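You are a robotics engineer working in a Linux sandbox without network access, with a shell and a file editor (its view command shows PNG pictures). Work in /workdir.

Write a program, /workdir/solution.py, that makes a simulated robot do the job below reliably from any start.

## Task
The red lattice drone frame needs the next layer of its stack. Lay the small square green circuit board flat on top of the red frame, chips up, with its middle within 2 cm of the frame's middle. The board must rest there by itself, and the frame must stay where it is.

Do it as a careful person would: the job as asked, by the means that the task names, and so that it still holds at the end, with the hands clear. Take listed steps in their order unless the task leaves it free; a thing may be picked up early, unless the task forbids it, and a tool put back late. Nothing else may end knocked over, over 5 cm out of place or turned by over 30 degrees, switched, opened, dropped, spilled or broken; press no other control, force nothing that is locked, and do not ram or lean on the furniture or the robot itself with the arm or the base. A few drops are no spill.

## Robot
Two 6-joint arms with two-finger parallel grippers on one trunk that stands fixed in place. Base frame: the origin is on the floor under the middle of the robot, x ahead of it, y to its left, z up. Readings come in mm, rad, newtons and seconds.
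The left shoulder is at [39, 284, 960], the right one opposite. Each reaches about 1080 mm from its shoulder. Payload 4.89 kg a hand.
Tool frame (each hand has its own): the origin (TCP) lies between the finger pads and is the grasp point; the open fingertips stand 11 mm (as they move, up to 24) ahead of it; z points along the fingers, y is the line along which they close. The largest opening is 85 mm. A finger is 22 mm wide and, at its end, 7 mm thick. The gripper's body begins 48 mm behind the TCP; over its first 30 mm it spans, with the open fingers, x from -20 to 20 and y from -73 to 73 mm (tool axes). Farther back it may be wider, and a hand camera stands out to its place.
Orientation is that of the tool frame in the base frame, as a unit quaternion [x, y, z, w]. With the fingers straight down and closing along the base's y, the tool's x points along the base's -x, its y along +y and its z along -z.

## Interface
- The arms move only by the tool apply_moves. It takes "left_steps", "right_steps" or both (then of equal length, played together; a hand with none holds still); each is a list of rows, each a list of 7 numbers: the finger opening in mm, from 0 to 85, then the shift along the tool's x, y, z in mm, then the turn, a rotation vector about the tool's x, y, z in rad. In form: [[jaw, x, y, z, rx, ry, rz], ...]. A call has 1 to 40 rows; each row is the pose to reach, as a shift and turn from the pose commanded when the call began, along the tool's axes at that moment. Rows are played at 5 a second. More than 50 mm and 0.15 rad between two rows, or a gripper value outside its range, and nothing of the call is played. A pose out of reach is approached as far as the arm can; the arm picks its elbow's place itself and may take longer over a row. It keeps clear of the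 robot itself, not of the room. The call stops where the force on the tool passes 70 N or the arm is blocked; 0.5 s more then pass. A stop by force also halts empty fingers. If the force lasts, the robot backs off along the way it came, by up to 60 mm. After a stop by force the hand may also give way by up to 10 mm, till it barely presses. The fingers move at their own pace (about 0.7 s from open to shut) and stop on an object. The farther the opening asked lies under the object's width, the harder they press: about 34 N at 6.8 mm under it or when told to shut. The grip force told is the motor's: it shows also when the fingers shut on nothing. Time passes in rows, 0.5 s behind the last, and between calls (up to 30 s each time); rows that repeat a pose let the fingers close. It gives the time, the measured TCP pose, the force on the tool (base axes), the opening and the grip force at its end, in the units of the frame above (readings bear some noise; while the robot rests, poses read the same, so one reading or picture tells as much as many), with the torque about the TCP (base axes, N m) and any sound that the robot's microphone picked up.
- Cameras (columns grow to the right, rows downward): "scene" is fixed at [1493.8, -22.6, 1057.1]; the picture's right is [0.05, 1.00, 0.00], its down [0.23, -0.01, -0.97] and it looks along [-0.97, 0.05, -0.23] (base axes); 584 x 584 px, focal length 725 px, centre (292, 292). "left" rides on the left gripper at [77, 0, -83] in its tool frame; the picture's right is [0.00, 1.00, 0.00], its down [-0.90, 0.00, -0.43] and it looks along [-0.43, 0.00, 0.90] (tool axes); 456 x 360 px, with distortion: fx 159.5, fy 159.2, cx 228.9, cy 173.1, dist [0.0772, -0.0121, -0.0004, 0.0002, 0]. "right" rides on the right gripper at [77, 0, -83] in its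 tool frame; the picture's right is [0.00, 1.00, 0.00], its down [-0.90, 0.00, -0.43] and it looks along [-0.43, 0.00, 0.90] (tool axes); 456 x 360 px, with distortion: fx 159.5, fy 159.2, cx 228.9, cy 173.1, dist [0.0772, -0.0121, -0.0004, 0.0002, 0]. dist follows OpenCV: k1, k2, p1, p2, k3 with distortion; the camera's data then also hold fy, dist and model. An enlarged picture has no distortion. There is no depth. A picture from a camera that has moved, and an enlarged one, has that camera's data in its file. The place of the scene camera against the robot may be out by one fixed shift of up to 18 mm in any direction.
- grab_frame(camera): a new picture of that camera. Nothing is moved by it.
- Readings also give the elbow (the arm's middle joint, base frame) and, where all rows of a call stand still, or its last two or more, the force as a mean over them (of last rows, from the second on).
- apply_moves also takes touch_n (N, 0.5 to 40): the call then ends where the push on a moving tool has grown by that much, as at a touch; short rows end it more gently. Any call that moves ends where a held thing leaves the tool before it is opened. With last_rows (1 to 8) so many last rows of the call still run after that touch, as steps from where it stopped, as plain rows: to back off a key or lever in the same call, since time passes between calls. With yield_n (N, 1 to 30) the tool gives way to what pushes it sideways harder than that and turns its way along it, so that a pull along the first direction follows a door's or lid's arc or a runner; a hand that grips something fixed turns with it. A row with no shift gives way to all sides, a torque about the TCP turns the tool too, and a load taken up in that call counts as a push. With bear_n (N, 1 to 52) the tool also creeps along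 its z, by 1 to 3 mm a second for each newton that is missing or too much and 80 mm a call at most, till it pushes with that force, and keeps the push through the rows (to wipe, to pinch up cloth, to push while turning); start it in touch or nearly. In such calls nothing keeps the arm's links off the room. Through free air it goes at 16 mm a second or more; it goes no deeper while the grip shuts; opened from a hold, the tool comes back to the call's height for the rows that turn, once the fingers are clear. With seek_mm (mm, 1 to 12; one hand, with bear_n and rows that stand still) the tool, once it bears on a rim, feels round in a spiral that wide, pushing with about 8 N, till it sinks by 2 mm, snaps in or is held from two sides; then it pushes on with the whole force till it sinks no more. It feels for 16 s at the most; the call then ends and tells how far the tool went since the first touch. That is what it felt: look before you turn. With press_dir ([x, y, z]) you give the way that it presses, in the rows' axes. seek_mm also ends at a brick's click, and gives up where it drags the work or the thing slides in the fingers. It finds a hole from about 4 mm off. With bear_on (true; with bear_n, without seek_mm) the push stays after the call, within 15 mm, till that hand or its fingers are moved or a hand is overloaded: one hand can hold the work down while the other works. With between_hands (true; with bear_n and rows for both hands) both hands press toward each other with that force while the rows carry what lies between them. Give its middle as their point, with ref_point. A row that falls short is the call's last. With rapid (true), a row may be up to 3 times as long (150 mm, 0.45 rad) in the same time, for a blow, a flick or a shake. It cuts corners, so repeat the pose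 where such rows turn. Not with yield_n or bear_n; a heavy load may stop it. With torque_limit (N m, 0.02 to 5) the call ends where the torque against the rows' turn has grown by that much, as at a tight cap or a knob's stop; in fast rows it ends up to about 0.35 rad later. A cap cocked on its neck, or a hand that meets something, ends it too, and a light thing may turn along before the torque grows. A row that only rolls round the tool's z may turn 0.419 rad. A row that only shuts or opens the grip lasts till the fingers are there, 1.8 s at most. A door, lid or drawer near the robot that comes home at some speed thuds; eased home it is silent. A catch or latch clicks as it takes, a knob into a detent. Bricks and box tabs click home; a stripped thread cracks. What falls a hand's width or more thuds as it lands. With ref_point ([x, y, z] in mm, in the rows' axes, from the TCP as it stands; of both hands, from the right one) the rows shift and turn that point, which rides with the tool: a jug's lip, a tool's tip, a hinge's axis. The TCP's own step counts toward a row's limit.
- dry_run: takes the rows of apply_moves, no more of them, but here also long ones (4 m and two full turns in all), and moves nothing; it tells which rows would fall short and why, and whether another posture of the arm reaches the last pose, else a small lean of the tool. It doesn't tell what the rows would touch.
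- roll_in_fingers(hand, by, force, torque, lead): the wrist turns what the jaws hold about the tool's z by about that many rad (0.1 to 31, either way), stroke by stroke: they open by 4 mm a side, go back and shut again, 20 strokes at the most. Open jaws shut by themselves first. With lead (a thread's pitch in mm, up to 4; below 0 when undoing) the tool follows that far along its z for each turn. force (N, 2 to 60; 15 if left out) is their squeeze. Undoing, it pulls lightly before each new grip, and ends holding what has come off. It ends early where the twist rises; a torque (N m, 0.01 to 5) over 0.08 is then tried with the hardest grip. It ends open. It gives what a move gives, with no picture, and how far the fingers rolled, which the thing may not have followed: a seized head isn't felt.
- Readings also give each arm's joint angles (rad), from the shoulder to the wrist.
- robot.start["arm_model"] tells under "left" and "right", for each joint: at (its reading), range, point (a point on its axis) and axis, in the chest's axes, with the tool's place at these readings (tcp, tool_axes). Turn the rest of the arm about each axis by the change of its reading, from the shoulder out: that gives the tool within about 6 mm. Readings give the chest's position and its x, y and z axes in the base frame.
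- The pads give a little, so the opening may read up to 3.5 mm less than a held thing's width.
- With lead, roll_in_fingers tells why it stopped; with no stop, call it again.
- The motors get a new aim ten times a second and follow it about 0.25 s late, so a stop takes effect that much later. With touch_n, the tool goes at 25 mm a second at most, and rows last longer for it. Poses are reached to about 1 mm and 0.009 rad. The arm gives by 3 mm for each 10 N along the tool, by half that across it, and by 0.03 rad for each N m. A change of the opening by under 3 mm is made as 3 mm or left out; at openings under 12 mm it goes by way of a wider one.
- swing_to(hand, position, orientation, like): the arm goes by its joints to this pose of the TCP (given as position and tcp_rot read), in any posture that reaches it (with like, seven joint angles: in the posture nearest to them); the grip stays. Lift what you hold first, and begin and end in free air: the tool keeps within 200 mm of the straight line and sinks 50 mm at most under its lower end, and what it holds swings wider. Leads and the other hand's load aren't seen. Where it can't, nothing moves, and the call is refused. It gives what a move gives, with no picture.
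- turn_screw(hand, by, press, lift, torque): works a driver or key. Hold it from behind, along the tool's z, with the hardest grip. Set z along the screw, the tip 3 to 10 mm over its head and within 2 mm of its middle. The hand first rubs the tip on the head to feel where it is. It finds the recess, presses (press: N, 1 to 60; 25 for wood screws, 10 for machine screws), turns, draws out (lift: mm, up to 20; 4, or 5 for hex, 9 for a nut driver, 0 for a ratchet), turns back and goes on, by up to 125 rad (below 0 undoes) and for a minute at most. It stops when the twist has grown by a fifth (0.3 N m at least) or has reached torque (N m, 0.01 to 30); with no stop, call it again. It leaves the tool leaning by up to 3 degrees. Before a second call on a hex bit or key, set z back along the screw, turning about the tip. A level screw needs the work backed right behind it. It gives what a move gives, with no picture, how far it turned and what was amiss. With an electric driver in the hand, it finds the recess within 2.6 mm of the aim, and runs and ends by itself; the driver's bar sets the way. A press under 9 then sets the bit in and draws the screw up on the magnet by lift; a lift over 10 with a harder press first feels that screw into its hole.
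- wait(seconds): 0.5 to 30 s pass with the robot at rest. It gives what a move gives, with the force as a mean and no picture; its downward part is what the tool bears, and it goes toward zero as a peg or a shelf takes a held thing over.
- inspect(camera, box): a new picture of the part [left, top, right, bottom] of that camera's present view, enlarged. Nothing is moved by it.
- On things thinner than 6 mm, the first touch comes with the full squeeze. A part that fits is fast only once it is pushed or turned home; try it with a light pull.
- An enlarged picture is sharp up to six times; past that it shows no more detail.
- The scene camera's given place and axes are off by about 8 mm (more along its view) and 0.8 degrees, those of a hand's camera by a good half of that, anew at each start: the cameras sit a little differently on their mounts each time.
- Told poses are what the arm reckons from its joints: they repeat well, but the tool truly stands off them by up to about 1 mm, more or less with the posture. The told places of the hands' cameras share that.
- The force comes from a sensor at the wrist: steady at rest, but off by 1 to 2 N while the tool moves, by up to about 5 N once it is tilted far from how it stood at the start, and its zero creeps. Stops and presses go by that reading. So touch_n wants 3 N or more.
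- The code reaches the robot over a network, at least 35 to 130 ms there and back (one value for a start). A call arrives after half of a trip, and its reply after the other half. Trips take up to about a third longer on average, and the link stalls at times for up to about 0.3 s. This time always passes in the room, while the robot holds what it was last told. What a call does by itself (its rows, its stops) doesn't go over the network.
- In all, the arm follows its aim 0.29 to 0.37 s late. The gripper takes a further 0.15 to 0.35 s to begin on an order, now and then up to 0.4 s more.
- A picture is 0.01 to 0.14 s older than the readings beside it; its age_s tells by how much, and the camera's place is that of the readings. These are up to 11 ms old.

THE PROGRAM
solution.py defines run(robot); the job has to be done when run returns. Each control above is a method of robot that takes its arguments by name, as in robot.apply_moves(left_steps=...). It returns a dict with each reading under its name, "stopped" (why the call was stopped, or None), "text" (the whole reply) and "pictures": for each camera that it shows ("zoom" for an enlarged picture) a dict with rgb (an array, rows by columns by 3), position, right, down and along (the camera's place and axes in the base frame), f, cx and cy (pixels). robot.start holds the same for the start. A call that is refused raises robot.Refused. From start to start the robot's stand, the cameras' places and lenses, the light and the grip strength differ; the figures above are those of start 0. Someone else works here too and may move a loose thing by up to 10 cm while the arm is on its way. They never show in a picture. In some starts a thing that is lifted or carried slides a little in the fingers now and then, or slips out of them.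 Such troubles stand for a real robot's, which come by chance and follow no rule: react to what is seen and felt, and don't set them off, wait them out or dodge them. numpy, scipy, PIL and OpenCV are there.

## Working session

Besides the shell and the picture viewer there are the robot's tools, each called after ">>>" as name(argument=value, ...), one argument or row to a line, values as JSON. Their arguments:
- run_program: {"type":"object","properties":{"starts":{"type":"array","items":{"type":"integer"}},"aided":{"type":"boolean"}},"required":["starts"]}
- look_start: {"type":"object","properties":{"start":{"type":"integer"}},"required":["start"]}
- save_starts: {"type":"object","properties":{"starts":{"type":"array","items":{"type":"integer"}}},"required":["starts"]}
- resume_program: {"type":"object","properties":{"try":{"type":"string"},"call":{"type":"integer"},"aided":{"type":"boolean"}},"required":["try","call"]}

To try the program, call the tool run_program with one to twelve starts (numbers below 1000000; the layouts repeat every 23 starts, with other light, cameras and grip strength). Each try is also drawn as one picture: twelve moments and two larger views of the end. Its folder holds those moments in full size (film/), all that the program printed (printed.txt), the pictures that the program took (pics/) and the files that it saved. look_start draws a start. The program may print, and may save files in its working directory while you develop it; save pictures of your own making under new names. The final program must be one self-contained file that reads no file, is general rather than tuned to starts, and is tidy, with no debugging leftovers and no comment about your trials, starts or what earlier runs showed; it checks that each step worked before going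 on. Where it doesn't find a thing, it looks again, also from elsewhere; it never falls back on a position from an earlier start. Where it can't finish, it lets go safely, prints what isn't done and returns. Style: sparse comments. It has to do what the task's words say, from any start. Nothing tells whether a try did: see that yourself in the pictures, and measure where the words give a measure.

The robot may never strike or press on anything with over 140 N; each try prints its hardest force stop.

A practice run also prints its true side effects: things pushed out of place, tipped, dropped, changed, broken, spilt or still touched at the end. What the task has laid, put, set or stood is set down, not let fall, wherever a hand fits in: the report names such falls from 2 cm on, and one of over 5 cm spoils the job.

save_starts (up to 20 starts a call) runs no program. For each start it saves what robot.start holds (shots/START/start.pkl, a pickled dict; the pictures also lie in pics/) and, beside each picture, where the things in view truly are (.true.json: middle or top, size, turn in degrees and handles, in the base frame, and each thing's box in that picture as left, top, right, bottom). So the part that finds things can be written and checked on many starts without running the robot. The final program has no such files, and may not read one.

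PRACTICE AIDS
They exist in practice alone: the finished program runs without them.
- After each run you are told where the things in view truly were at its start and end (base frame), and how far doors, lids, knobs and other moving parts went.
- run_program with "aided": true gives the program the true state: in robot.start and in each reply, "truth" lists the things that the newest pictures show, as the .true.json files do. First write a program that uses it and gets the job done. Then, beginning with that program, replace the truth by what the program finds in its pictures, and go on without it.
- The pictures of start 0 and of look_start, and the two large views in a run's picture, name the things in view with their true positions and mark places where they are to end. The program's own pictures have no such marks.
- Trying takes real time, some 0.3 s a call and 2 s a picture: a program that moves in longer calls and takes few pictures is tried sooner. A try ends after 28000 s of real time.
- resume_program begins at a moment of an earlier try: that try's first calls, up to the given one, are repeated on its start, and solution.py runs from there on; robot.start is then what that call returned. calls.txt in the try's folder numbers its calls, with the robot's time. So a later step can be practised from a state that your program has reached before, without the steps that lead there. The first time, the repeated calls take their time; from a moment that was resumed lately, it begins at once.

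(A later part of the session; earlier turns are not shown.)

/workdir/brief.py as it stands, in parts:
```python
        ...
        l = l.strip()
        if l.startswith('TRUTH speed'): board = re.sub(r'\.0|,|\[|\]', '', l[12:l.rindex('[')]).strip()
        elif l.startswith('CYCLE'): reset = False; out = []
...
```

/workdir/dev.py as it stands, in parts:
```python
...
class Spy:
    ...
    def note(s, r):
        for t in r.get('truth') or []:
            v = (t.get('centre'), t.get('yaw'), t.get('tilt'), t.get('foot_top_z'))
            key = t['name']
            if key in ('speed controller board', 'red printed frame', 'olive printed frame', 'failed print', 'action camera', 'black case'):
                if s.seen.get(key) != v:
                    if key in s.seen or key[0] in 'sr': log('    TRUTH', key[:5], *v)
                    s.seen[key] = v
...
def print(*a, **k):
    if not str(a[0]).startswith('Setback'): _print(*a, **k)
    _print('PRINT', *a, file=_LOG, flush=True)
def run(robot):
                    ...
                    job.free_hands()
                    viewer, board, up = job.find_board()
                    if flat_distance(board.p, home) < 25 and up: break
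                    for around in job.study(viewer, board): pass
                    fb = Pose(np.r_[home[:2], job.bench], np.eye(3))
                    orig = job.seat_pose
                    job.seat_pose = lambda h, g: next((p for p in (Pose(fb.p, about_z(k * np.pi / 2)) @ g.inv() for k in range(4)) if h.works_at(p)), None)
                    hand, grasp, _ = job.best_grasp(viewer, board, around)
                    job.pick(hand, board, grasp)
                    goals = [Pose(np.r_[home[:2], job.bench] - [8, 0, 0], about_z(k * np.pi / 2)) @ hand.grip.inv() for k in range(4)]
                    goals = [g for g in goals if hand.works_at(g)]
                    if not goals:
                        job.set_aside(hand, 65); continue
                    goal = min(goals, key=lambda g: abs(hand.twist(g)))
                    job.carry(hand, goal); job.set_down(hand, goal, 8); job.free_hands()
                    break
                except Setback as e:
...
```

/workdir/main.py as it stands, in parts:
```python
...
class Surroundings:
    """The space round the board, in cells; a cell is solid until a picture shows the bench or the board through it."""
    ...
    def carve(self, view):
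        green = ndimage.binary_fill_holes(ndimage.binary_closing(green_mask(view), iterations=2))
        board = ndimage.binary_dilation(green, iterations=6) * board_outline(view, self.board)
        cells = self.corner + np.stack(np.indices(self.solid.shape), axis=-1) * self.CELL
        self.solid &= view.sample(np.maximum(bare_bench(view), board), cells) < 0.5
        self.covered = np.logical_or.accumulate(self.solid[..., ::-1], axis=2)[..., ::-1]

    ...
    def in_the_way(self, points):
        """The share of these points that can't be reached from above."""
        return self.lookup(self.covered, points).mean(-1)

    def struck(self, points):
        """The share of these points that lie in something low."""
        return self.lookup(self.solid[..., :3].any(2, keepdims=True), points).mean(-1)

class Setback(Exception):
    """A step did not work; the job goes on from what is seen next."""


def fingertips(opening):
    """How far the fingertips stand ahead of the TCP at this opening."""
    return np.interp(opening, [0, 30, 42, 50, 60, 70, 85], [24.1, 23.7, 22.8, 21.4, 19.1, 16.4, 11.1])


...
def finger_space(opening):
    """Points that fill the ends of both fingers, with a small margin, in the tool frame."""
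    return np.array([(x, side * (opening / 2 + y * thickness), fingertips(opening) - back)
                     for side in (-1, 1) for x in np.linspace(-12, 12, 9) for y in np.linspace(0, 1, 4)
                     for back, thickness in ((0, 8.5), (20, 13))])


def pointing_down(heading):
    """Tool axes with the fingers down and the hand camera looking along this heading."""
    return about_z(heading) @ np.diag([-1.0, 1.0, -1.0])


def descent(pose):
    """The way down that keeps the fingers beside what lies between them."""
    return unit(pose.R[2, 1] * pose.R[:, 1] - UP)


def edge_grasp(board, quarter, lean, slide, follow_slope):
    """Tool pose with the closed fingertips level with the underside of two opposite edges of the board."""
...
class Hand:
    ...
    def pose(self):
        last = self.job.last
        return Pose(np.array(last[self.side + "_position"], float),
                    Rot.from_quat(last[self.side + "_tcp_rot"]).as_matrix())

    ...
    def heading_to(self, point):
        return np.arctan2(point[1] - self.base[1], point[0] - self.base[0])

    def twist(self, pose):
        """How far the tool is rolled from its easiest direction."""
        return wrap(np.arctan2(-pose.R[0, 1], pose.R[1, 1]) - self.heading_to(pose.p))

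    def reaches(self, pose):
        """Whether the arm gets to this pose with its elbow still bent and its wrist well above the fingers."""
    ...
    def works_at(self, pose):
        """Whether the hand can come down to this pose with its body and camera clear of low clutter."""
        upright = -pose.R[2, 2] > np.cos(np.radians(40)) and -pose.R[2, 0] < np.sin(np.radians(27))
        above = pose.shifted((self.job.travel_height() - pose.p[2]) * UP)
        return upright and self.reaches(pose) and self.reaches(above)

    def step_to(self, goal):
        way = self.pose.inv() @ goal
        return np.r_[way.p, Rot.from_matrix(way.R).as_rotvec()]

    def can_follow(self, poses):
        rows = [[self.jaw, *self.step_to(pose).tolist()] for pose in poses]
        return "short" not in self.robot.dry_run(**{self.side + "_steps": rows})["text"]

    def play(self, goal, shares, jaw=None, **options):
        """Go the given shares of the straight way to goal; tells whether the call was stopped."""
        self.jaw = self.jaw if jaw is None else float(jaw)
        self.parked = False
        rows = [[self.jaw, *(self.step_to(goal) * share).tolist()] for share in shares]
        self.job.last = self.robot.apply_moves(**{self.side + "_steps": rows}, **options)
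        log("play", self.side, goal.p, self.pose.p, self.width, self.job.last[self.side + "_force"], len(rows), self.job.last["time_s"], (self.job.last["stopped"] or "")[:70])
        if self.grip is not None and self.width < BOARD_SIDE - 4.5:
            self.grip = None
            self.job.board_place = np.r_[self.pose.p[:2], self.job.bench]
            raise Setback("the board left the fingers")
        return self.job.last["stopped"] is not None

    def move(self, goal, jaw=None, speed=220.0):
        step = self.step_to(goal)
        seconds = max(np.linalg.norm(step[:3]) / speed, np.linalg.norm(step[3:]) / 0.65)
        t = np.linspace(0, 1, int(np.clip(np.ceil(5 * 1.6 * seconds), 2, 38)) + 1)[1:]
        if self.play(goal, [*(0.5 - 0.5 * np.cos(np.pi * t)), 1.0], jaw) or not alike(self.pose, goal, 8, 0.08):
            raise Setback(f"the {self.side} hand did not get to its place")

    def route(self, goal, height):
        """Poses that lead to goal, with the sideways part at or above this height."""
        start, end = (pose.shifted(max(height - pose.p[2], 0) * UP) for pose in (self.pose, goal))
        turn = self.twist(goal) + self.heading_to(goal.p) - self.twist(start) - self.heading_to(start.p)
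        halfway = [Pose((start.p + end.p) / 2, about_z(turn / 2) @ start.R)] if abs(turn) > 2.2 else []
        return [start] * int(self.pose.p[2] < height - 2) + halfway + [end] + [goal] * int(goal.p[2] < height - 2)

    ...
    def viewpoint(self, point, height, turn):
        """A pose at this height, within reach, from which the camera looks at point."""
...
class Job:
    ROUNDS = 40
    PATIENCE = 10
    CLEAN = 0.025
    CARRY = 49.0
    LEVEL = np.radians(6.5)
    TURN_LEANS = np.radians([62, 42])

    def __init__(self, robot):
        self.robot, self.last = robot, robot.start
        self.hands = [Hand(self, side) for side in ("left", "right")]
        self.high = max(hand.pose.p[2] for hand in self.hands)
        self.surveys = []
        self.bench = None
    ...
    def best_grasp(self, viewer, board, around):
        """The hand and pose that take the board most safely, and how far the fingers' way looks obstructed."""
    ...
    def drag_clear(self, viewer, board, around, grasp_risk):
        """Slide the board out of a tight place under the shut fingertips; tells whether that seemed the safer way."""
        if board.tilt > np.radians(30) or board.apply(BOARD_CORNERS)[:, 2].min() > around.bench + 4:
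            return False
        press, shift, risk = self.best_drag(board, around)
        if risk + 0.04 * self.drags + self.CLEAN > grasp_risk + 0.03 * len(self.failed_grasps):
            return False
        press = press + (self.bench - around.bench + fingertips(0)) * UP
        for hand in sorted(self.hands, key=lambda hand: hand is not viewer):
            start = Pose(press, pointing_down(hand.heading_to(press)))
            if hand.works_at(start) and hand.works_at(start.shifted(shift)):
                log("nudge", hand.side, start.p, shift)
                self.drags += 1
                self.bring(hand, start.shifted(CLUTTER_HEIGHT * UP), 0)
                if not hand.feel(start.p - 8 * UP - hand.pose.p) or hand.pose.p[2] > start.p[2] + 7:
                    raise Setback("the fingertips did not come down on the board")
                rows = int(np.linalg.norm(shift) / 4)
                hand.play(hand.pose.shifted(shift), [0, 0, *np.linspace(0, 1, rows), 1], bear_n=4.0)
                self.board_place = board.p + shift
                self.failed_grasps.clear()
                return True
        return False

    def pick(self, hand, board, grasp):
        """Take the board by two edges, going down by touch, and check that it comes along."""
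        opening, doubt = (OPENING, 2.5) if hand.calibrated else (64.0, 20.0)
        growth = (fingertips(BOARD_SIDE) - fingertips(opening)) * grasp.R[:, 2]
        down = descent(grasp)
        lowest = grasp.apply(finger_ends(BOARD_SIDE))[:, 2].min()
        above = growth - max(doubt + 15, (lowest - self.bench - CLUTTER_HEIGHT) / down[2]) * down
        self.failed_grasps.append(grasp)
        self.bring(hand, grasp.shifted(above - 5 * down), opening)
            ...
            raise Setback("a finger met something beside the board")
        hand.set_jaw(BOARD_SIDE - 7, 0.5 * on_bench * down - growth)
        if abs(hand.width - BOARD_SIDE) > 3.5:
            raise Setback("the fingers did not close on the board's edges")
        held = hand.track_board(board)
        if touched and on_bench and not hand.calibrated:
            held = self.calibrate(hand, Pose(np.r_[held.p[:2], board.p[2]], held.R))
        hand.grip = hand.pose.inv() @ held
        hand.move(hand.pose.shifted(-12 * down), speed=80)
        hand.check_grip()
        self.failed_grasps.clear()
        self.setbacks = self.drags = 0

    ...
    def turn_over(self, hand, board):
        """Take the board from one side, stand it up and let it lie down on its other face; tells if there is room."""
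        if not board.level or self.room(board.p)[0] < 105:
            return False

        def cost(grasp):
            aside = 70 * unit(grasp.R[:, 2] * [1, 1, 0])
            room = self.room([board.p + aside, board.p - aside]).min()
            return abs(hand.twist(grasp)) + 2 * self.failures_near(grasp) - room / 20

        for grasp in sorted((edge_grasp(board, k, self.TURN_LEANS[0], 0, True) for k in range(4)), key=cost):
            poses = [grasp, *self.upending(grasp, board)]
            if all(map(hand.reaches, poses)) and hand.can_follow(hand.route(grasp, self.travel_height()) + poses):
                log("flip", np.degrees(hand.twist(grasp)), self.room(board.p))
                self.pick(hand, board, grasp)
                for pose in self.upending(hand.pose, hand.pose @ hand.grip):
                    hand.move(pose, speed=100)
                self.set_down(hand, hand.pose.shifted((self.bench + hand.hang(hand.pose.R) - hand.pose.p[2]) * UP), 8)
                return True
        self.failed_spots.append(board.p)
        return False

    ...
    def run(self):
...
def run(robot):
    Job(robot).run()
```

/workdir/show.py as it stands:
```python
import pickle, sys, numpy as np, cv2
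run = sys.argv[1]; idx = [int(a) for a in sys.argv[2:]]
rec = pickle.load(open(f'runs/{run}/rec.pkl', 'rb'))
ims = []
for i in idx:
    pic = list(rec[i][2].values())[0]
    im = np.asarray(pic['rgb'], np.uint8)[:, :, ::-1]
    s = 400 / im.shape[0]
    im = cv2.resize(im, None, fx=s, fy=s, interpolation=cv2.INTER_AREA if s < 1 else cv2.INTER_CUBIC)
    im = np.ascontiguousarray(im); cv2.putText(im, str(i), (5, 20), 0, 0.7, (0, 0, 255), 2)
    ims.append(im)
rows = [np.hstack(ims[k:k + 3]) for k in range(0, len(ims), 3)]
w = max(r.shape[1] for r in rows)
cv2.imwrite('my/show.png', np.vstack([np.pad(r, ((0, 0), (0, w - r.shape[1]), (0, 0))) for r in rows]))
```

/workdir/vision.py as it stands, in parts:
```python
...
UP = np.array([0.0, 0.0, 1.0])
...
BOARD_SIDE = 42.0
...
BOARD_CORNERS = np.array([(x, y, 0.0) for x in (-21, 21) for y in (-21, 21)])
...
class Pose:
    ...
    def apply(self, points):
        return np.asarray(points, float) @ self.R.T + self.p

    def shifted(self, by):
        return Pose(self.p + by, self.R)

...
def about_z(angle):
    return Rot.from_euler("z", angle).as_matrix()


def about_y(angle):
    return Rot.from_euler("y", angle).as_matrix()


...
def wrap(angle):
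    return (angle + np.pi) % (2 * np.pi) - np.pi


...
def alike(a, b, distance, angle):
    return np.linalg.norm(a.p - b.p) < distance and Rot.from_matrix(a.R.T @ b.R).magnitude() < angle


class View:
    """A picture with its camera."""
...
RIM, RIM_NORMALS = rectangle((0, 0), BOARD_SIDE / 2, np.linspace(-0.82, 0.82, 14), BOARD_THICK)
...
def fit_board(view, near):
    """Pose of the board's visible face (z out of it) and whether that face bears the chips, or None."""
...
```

```bash
cd /workdir && python show.py 018_start10 107 109 111 113 114 115
```

```text
(no output)
```

View /workdir/my/show.png

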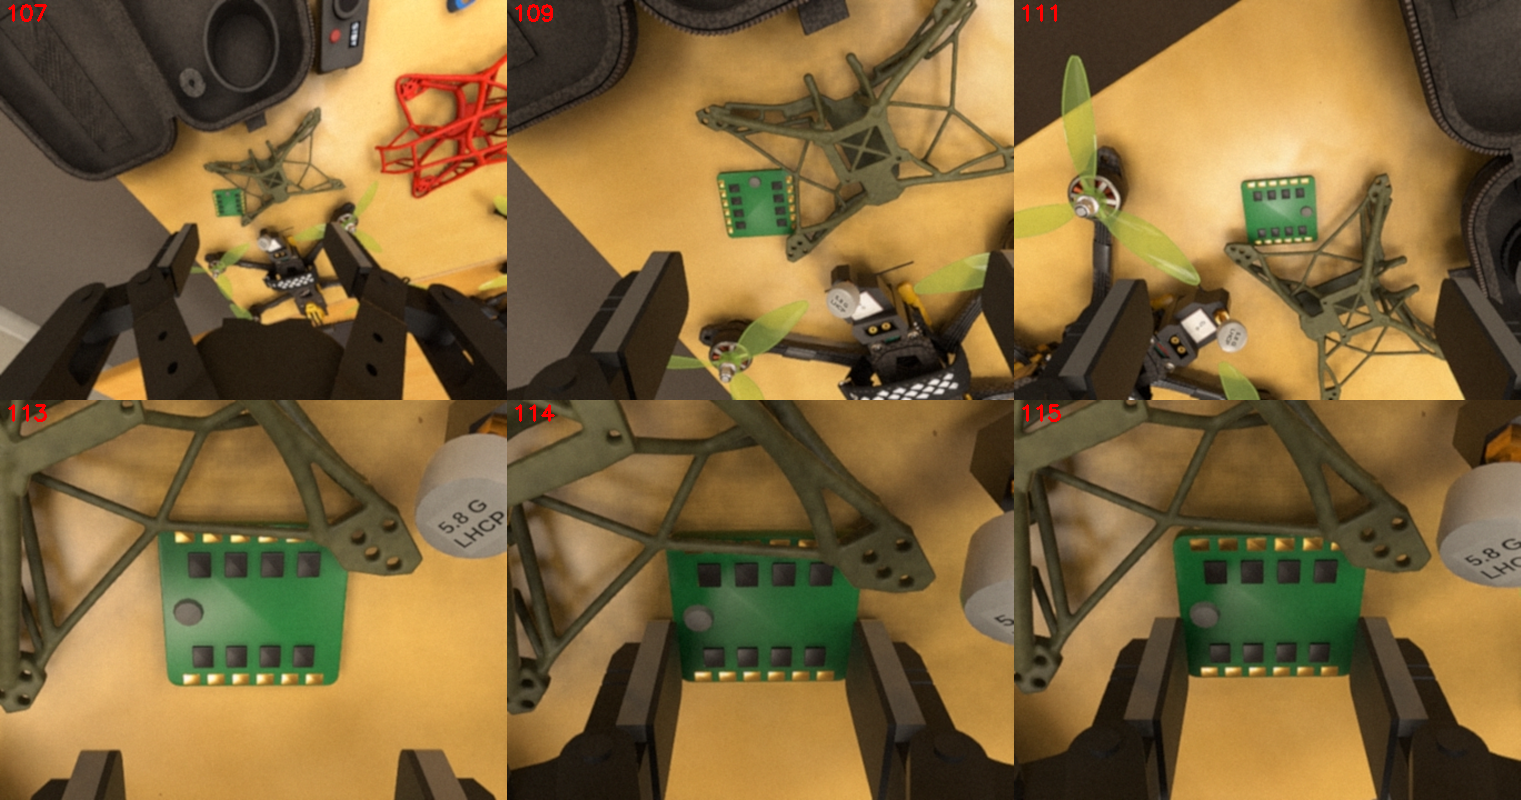

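```bash
cd /workdir && python - <<'EOF'
s = open('main.py').read()
def rep(a, b, n=1):
    global s
    assert s.count(a) == n, (s.count(a), a)
    s = s.replace(a, b)

rep('''def descent(pose):''', '''def heading_of(pose):
    return Pose(pose.p, pose.R @ pointing_down(0)).yaw


def lean_of(pose):
    """The rotation vector that swings the fingers from straight down to where they point."""
    return Rot.from_matrix(pose.R @ pointing_down(heading_of(pose)).T).as_rotvec()


def descent(pose):''')
rep('''        return wrap(np.arctan2(-pose.R[0, 1], pose.R[1, 1]) - self.heading_to(pose.p))
''', '''        return wrap(heading_of(pose) - self.heading_to(pose.p))

    def between(self, a, b, share):
        """A pose on the straight way from a to b: the fingers swing the short way, the wrist rolls within its range."""
        turn = self.twist(b) + self.heading_to(b.p) - self.twist(a) - self.heading_to(a.p)
        lean = Rot.from_rotvec(lean_of(a) + share * (lean_of(b) - lean_of(a))).as_matrix()
        return Pose(a.p + share * (b.p - a.p), lean @ pointing_down(heading_of(a) + share * turn))
''')
rep('''        rows = [[self.jaw, *(self.step_to(goal) * share).tolist()] for share in shares]
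''', '''        rows = self.rows(self.between(self.pose, goal, share) for share in shares)
''')
rep('''    def can_follow(self, poses):
        rows = [[self.jaw, *self.step_to(pose).tolist()] for pose in poses]
        return "short" not in self.robot.dry_run(**{self.side + "_steps": rows})["text"]
''', '''    def rows(self, poses):
        return [[self.jaw, *self.step_to(pose).tolist()] for pose in poses]

    def can_follow(self, poses):
        return "short" not in self.robot.dry_run(**{self.side + "_steps": self.rows(poses)})["text"]
''')
rep('''        turn = self.twist(goal) + self.heading_to(goal.p) - self.twist(start) - self.heading_to(start.p)
        halfway = [Pose((start.p + end.p) / 2, about_z(turn / 2) @ start.R)] if abs(turn) > 2.2 else []
''', '''        middle = self.between(start, end, 0.5)
        halfway = [middle] * int(abs(wrap(heading_of(middle) - heading_of(start))) > 1.1)
''')
rep("iterations=6) * board_outline", "iterations=8) * board_outline")

rep('''        if board.tilt > np.radians(30) or board.apply(BOARD_CORNERS)[:, 2].min() > around.bench + 4:
            return False
''', '''        lies_low = board.tilt < np.radians(30) and board.apply(BOARD_CORNERS)[:, 2].min() < around.bench + 4
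        if not lies_low or (grasp_risk < self.TIGHT and not self.failed_grasps):
            return False
''')
rep('''        press = press + (self.bench - around.bench + fingertips(0)) * UP
        for hand in sorted(self.hands, key=lambda hand: hand is not viewer):
            start = Pose(press, pointing_down(hand.heading_to(press)))
''', '''        press = press + (self.bench - around.bench) * UP
        for hand, lean in product(sorted(self.hands, key=lambda hand: hand is not viewer), (0, -12, -24)):
            R = pointing_down(hand.heading_to(press)) @ about_y(np.radians(lean))
            start = Pose(press - R @ [11 * (lean < 0), 0, fingertips(0)], R)
''')
rep('''[0, 0, *np.linspace(0, 1, rows), 1], bear_n=4.0)''', '''[0, 0, *np.linspace(0, 1, rows), 1],
                          bear_n=4.0, press_dir=(-hand.pose.R[2]).tolist())''')
rep('''log("nudge", hand.side, start.p, shift)''', '''log("nudge", hand.side, start.p, shift, lean)''')
rep('''    CLEAN = 0.025
''', '''    CLEAN = 0.025
    TIGHT = 0.08
''')

rep('''class Setback(Exception):''', '''    def way_out(self, grasp):
        """The small level shift that takes the gripped board away from what may hang over its rim."""
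        shifts = np.array([(x, y, 0.0) for x, y in product(range(-12, 13, 3), repeat=2)])
        rim = self.board.apply(np.vstack([RIM * [1.15, 1.15, 2], RIM * [1.35, 1.35, 2]]))
        fingers = grasp.apply(finger_space(BOARD_SIDE))
        risk = self.in_the_way(rim + shifts[:, None]) + self.in_the_way(fingers + shifts[:, None])
        log("way out", risk[len(risk) // 2], risk.min(), shifts[(300 * risk + np.linalg.norm(shifts, axis=1)).argmin()])
        return shifts[(300 * risk + np.linalg.norm(shifts, axis=1)).argmin()]


class Setback(Exception):''')
s = s.replace('''.mean(-1)


    def way_out''', '''.mean(-1)

    def way_out''')
rep('''    def pick(self, hand, board, grasp):''', '''    def pick(self, hand, board, grasp, way_out=np.zeros(3)):''')
rep('''        hand.move(hand.pose.shifted(-12 * down), speed=80)
''', '''        if way_out.any():
            hand.move(hand.pose.shifted(way_out - 1.5 * down), speed=40)
        hand.move(hand.pose.shifted(-12 * down), speed=80)
''')
rep('''        self.pick(hand, board, grasp)
        if not (chips_up''', '''        self.pick(hand, board, grasp, around.way_out(grasp))
        if not (chips_up''')
open('main.py', 'w').write(s)
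EOF
cat > /tmp/t/off3.py <<'EOF'
import sys, pickle, time, os, re, glob; os.chdir('/tmp/t')
exec(open('/workdir/vision.py').read() + open('/workdir/main.py').read())
np.set_printoptions(precision=2, suppress=True, linewidth=200)
LAST = {}
def log(*a): LAST[a[0]] = a[1:]
class R: pass
def cases(run):
    L = open(f'/workdir/runs/{run}/log.txt').read().splitlines(); pics = []; cur = None; st = None
    for n, l in enumerate(L, 1):
        l = l.strip()
        if l.startswith('TRUTH speed'): st = l[12:l.rindex('[')]
        if l.startswith('PIC'): pics.append(int(l.split()[1]))
        elif l.startswith('board') and 'array' in l: cur = dict(fit=pics[-1], views=[], n=n, st=st)
        elif l.startswith('grasp') and cur: cur['views'].append(pics[-1]); cur['risk'] = float(l.split()[3])
        elif l.startswith(('track', 'nudge', 'PRINT')) and cur and cur['views']: yield cur; cur = None
def work(run):
    out = []
    start = int(run.split('start')[1])
    rec = pickle.load(open(f'/workdir/runs/{run}/rec.pkl', 'rb'))
    V = lambda i: View(list(rec[i][2].values())[0])
    for c in cases(run):
        r = R(); r.start = pickle.load(open(f'/workdir/shots/{start}/start.pkl', 'rb')); job = Job(r)
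        t = rec[c['fit']][3]['speed controller board']; red = rec[c['fit']][3]['red printed frame']
        f = fit_board(V(c['fit']), np.array(t[0]))
        if not f: continue
        b = f[0]; b = Pose(b.p, about_z(b.yaw)) if b.tilt < 0.11 else b
        job.bench = 750 + b.p[2] + 3 - t[0][2]
        job.frame = Pose(np.r_[red[0][:2], job.bench], np.eye(3))
        around = Surroundings(b, job.bench); risks = []
        for k, i in enumerate(c['views']):
            v = V(i); f = k and fit_board(V(i - 1), b.p)
            if f: v.origin = v.origin + b.p - f[0].p
            around.carve(v)
        try: h, pose, risk = job.best_grasp(job.hands[0], b, around)
        except Setback: continue
        w = around.way_out(pose)
        out.append(f"{run}:{c['n']} {c['st']} views {len(c['views'])} was {c['risk']:.3f} now {risk:.3f} out {LAST['way out'][0]:.2f}->{LAST['way out'][1]:.2f} {w[:2]}")
    return out
from multiprocessing import Pool
for o in Pool().map(work, [os.path.basename(d) for p in sys.argv[1:] for d in sorted(glob.glob(f'/workdir/runs/{p}'))]): print('\n'.join(o))
EOF
nproc; time OMP_NUM_THREADS=1 python /tmp/t/off3.py '018_*' | sed 's/\.0//g; s/018_start//'
```

```text
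2
1:15 [820, -100, 753] 0 0  views 2 was 000 now 000 out 00->00 [0. 0.]
1:56 [899, 51, 753] -21 0  views 3 was 0.201 now 0.181 out 0.57->0.20 [ 3. -9.]
1:80 [888, 34, 753] -20 0  views 3 was 076 now 069 out 0.47->0.25 [ 6. -3.]
1:108 [888, 34, 753] -20 0  views 3 was 0.162 now 056 out 0.48->0.24 [ 6. -6.]
1:136 [888, 34, 753] -20 0  views 3 was 0.236 now 056 out 0.47->0.25 [ 6. -6.]
1:165 [888, 34, 753] -20 0  views 3 was 0.328 now 049 out 0.48->0.24 [ 6. -6.]
1:190 [888, 34, 753] -20 0  views 3 was 0.390 now 035 out 0.44->0.28 [ 6. -3.]
1:218 [888, 34, 753] -20 0  views 3 was 0.480 now 035 out 0.43->0.21 [ 9. -3.]
1:246 [888, 34, 753] -20 0  views 3 was 0.586 now 021 out 0.49->0.24 [ 6. -6.]
1:274 [888, 34, 753] -20 0  views 3 was 0.592 now 042 out 0.44->0.31 [ 6. -3.]
1:302 [888, 34, 753] -20 0  views 3 was 0.576 now 014 out 0.44->0.26 [ 9. -3.]
1:331 [888, 34, 753] -20 0  views 1 was 0.608 now 0.535 out 1.17->0.99 [-3. -3.]
1:369 [798, -67, 753] -51 0  views 1 was 007 now 062 out 0.24->05 [  6. -12.]
1:420 [814, -99, 753] 0 0  views 1 was 021 now 007 out 0.19->02 [3. 9.]
1:456 [848, 102, 753] 39 0  views 2 was 000 now 000 out 0.21->04 [-12.   3.]
1:497 [880, 112, 753] -7 0  views 2 was 000 now 000 out 0.24->0.12 [9. 6.]
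1:527 [880, 111, 753] -5 0  views 3 was 079 now 000 out 0.18->08 [12. -3.]
1:551 [890, 122, 753] -5 0  views 2 was 007 now 007 out 0.17->02 [12. -6.]
1:589 [886, 118, 753] -1 0  views 2 was 007 now 007 out 0.19->05 [12. -3.]
1:625 [887, 116, 753] 6 0  views 1 was 014 now 000 out 0.34->0.13 [12.  0.]
10:18 [820, -100, 753] 0 0  views 2 was 000 now 000 out 00->00 [0. 0.]
10:60 [868, 193, 791] 40 5  views 3 was 090 now 069 out 08->00 [-6.  0.]
10:109 [677, 222, 753] 40 0  views 1 was 000 now 000 out 0.16->00 [ 3. -9.]
10:147 [793, 235, 758] 29 15  views 3 was 0.188 now 0.194 out 0.44->08 [-12.  12.]
10:176 [782, 253, 758] 29 15  views 3 was 014 now 007 out 0.13->04 [-3.  9.]
10:220 [792, 247, 753] 12 0  views 3 was 000 now 000 out 0.32->0.22 [-12.  -6.]
10:289 [869, 221, 791] -46 1  views 1 was 083 now 0.215 out 0.23->01 [-9. 12.]
10:344 [808, -100, 753] 0 0  views 2 was 000 now 000 out 00->00 [0. 0.]
10:382 [823, -80, 753] -47 0  views 3 was 028 now 000 out 00->00 [0. 0.]
10:424 [834, -45, 753] -25 0  views 2 was 014 now 028 out 0.35->05 [-12. -12.]
10:464 [885, 114, 753] -16 0  views 2 was 007 now 007 out 0.28->0.12 [ 0. 12.]
11:18 [820, -150, 753] 0 0  views 2 was 000 now 000 out 04->00 [0. 3.]
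11:60 [849, 59, 753] -6 0  views 3 was 076 now 083 out 0.10->00 [-3.  3.]
11:129 [872, 177, 791] -43 1  views 1 was 083 now 0.181 out 0.14->03 [12.  0.]
11:183 [806, -150, 753] 0 0  views 2 was 014 now 000 out 01->00 [0. 0.]
11:226 [883, 75, 761] -1 24  views 3 was 000 now 000 out 0.10->06 [0. 0.]
12:15 [820, -200, 753] 0 0  views 2 was 014 now 014 out 09->00 [3. 3.]
12:55 [865, 85, 791] -41 5  views 3 was 007 now 014 out 0.10->00 [-9.  0.]
12:83 [868, 86, 791] -39 5  views 3 was 014 now 007 out 03->00 [-3.  3.]
12:154 [872, 124, 791] -135 1  views 1 was 069 now 0.174 out 0.21->06 [-9. 12.]
12:208 [820, -199, 753] -178 0  views 2 was 007 now 007 out 02->00 [0. 0.]
12:249 [857, 18, 753] -179 0  views 3 was 090 now 069 out 0.27->03 [-12.  -9.]
12:296 [868, 110, 792] -141 3  views 3 was 021 now 021 out 01->00 [0. 0.]
5:18 [820, -150, 753] 0 0  views 2 was 007 now 000 out 03->00 [0. 3.]
5:47 [819, -150, 753] 0 0  views 3 was 000 now 000 out 03->00 [0. 3.]
5:91 [865, 118, 788] 40 13  views 3 was 028 now 014 out 03->00 [ 0. -3.]
5:147 [870, 172, 791] 45 1  views 1 was 090 now 0.167 out 0.17->04 [ 6. -3.]
5:184 [863, 134, 791] 50 5  views 1 was 042 now 0.111 out 0.19->00 [ 9. -6.]
5:237 [812, -151, 753] 91 0  views 2 was 000 now 000 out 03->00 [3. 0.]
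5:278 [852, 62, 753] 101 0  views 3 was 000 now 000 out 04->00 [-3. -3.]
5:317 [850, 59, 753] 110 0  views 2 was 014 now 014 out 0.24->03 [-6. -3.]
6:15 [820, -200, 753] 0 0  views 3 was 035 now 007 out 01->00 [0. 0.]
6:43 [810, -188, 753] 0 0  views 2 was 007 now 000 out 00->00 [0. 0.]
6:57 [810, -188, 753] 0 0  views 3 was 000 now 000 out 00->00 [0. 0.]
6:77 [810, -188, 753] 0 0  views 3 was 027 now 000 out 00->00 [0. 0.]
6:103 [799, -200, 753] 0 0  views 2 was 000 now 000 out 01->00 [0. 0.]
6:144 [866, 78, 790] 41 5  views 3 was 042 now 042 out 0.17->00 [ 0. -6.]
6:216 [867, 122, 791] 43 1  views 1 was 0.146 now 0.188 out 0.24->01 [-9. 12.]
6:270 [811, -200, 753] 1 0  views 2 was 000 now 000 out 00->00 [0. 0.]
6:311 [857, 11, 753] -21 0  views 3 was 0.118 now 083 out 0.18->01 [-12.   0.]
6:337 [835, 11, 753] -21 0  views 2 was 014 now 014 out 02->02 [0. 0.]
real	0m15.257s
user	0m26.360s
sys	0m0.834s
```

```bash
cd /workdir && python - <<'EOF'
s = open('main.py').read()
def rep(a, b, n=1):
    global s
    assert s.count(a) == n, (s.count(a), a)
    s = s.replace(a, b)
rep("product(range(-12, 13, 3), repeat=2)", "product(range(-12, 13, 6), repeat=2)")
rep("300 * risk + np.linalg.norm(shifts, axis=1)", "120 * risk + np.linalg.norm(shifts, axis=1)", 2)
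rep("        if way_out.any():\n", "        if on_bench and way_out.any():\n")
open('main.py', 'w').write(s)
EOF
OMP_NUM_THREADS=1 python /tmp/t/off3.py '018_start10' '018_start6' '018_start5' | cut -c1-130
cat > /tmp/t/off4.py <<'EOF'
import sys, pickle, os; os.chdir('/tmp/t')
exec(open('/workdir/vision.py').read() + open('/workdir/main.py').read())
def log(*a): pass
class R: pass
rng = np.random.default_rng(0); bad = 0; n = 0; worst = 0; big = 0
for start in range(0, 40, 3):
    r = R(); r.start = pickle.load(open(f'/workdir/shots/{start}/start.pkl', 'rb')); job = Job(r); job.bench = 750
    for h in job.hands:
        def span(pose):
            L = h.length
            for f in np.arange(0.99, 1.06, 0.005):
                h.length = L * f / 0.99
                ok = h.reaches(pose); h.length = L
                if ok: return f
            return 2
        for _ in range(40):
            p = np.array([rng.uniform(780, 900), rng.uniform(-220, 230), 753.])
            a = h.viewpoint(p, 880, rng.choice([0, 1.6, -1.6, 2.4, -2.4]))
            g = edge_grasp(Pose(p, about_z(rng.uniform(0, 6.28))), 0, np.radians(rng.choice([0, 8, -8, 16, -16, 24, -24])), 0, True)
            if a is None or not h.works_at(g): continue
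            b = g.shifted((850 - g.p[2]) * UP); n += 1
            assert alike(h.between(a, b, 1), b, 1e-6, 1e-6) and alike(h.between(a, b, 0), a, 1e-6, 1e-6)
            s = max(span(h.between(a, b, t)) for t in np.linspace(0, 1, 9)); worst = max(worst, s); bad += s > 0.9951
print(n, bad, worst)
EOF
python /tmp/t/off4.py
```

```text
018_start10:18 [820.0, -100.0, 753.0] 0.0 0  views 2 was 0.000 now 0.000 out 0.00->0.00 [0. 0.]
018_start10:60 [868.0, 193.0, 791.0] 40.0 5  views 3 was 0.090 now 0.069 out 0.08->0.00 [-6.  0.]
018_start10:109 [677.0, 222.0, 753.0] 40.0 0  views 1 was 0.000 now 0.000 out 0.16->0.00 [  0. -12.]
018_start10:147 [793.0, 235.0, 758.0] 29.0 15  views 3 was 0.188 now 0.194 out 0.44->0.08 [-12.  12.]
018_start10:176 [782.0, 253.0, 758.0] 29.0 15  views 3 was 0.014 now 0.007 out 0.13->0.07 [0. 0.]
018_start10:220 [792.0, 247.0, 753.0] 12.0 0  views 3 was 0.000 now 0.000 out 0.32->0.22 [0. 0.]
018_start10:289 [869.0, 221.0, 791.0] -46.0 1  views 1 was 0.083 now 0.215 out 0.23->0.01 [-6. 12.]
018_start10:344 [808.0, -100.0, 753.0] 0.0 0  views 2 was 0.000 now 0.000 out 0.00->0.00 [0. 0.]
018_start10:382 [823.0, -80.0, 753.0] -47.0 0  views 3 was 0.028 now 0.000 out 0.00->0.00 [0. 0.]
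018_start10:424 [834.0, -45.0, 753.0] -25.0 0  views 2 was 0.014 now 0.028 out 0.35->0.05 [-12. -12.]
018_start10:464 [885.0, 114.0, 753.0] -16.0 0  views 2 was 0.007 now 0.007 out 0.28->0.12 [0. 6.]
018_start6:15 [820.0, -200.0, 753.0] 0.0 0  views 3 was 0.035 now 0.007 out 0.01->0.00 [0. 0.]
018_start6:43 [810.0, -188.0, 753.0] 0.0 0  views 2 was 0.007 now 0.000 out 0.00->0.00 [0. 0.]
018_start6:57 [810.0, -188.0, 753.0] 0.0 0  views 3 was 0.000 now 0.000 out 0.00->0.00 [0. 0.]
018_start6:77 [810.0, -188.0, 753.0] 0.0 0  views 3 was 0.027 now 0.000 out 0.00->0.00 [0. 0.]
018_start6:103 [799.0, -200.0, 753.0] 0.0 0  views 2 was 0.000 now 0.000 out 0.01->0.00 [0. 0.]
018_start6:144 [866.0, 78.0, 790.0] 41.0 5  views 3 was 0.042 now 0.042 out 0.17->0.00 [ 0. -6.]
018_start6:216 [867.0, 122.0, 791.0] 43.0 1  views 1 was 0.146 now 0.188 out 0.24->0.01 [-6. 12.]
018_start6:270 [811.0, -200.0, 753.0] 1.0 0  views 2 was 0.000 now 0.000 out 0.00->0.00 [0. 0.]
018_start6:311 [857.0, 11.0, 753.0] -21.0 0  views 3 was 0.118 now 0.083 out 0.18->0.01 [-12.   0.]
018_start6:337 [835.0, 11.0, 753.0] -21.0 0  views 2 was 0.014 now 0.014 out 0.02->0.02 [0. 0.]
018_start5:18 [820.0, -150.0, 753.0] 0.0 0  views 2 was 0.007 now 0.000 out 0.03->0.00 [0. 0.]
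018_start5:47 [819.0, -150.0, 753.0] 0.0 0  views 3 was 0.000 now 0.000 out 0.03->0.00 [0. 0.]
018_start5:91 [865.0, 118.0, 788.0] 40.0 13  views 3 was 0.028 now 0.014 out 0.03->0.00 [0. 0.]
018_start5:147 [870.0, 172.0, 791.0] 45.0 1  views 1 was 0.090 now 0.167 out 0.17->0.04 [ 6. -6.]
018_start5:184 [863.0, 134.0, 791.0] 50.0 5  views 1 was 0.042 now 0.111 out 0.19->0.00 [12.  0.]
018_start5:237 [812.0, -151.0, 753.0] 91.0 0  views 2 was 0.000 now 0.000 out 0.03->0.00 [0. 0.]
018_start5:278 [852.0, 62.0, 753.0] 101.0 0  views 3 was 0.000 now 0.000 out 0.04->0.01 [0. 0.]
018_start5:317 [850.0, 59.0, 753.0] 110.0 0  views 2 was 0.014 now 0.014 out 0.24->0.05 [-6. -6.]
535 0 0.99
```

```bash
cd /workdir && sed -i 's/^FIRST = .*/FIRST = (0.08, 0.7)/; s/^SEED = .*/SEED = 3/; s/^REPEAT = .*/REPEAT = 3/; s/job.pick(hand, board, grasp)/job.pick(hand, board, grasp, around.way_out(grasp))/' dev.py && cat vision.py main.py dev.py > solution.py && python -c "import ast;ast.parse(open('solution.py').read())"
```

```text
(no output)
```

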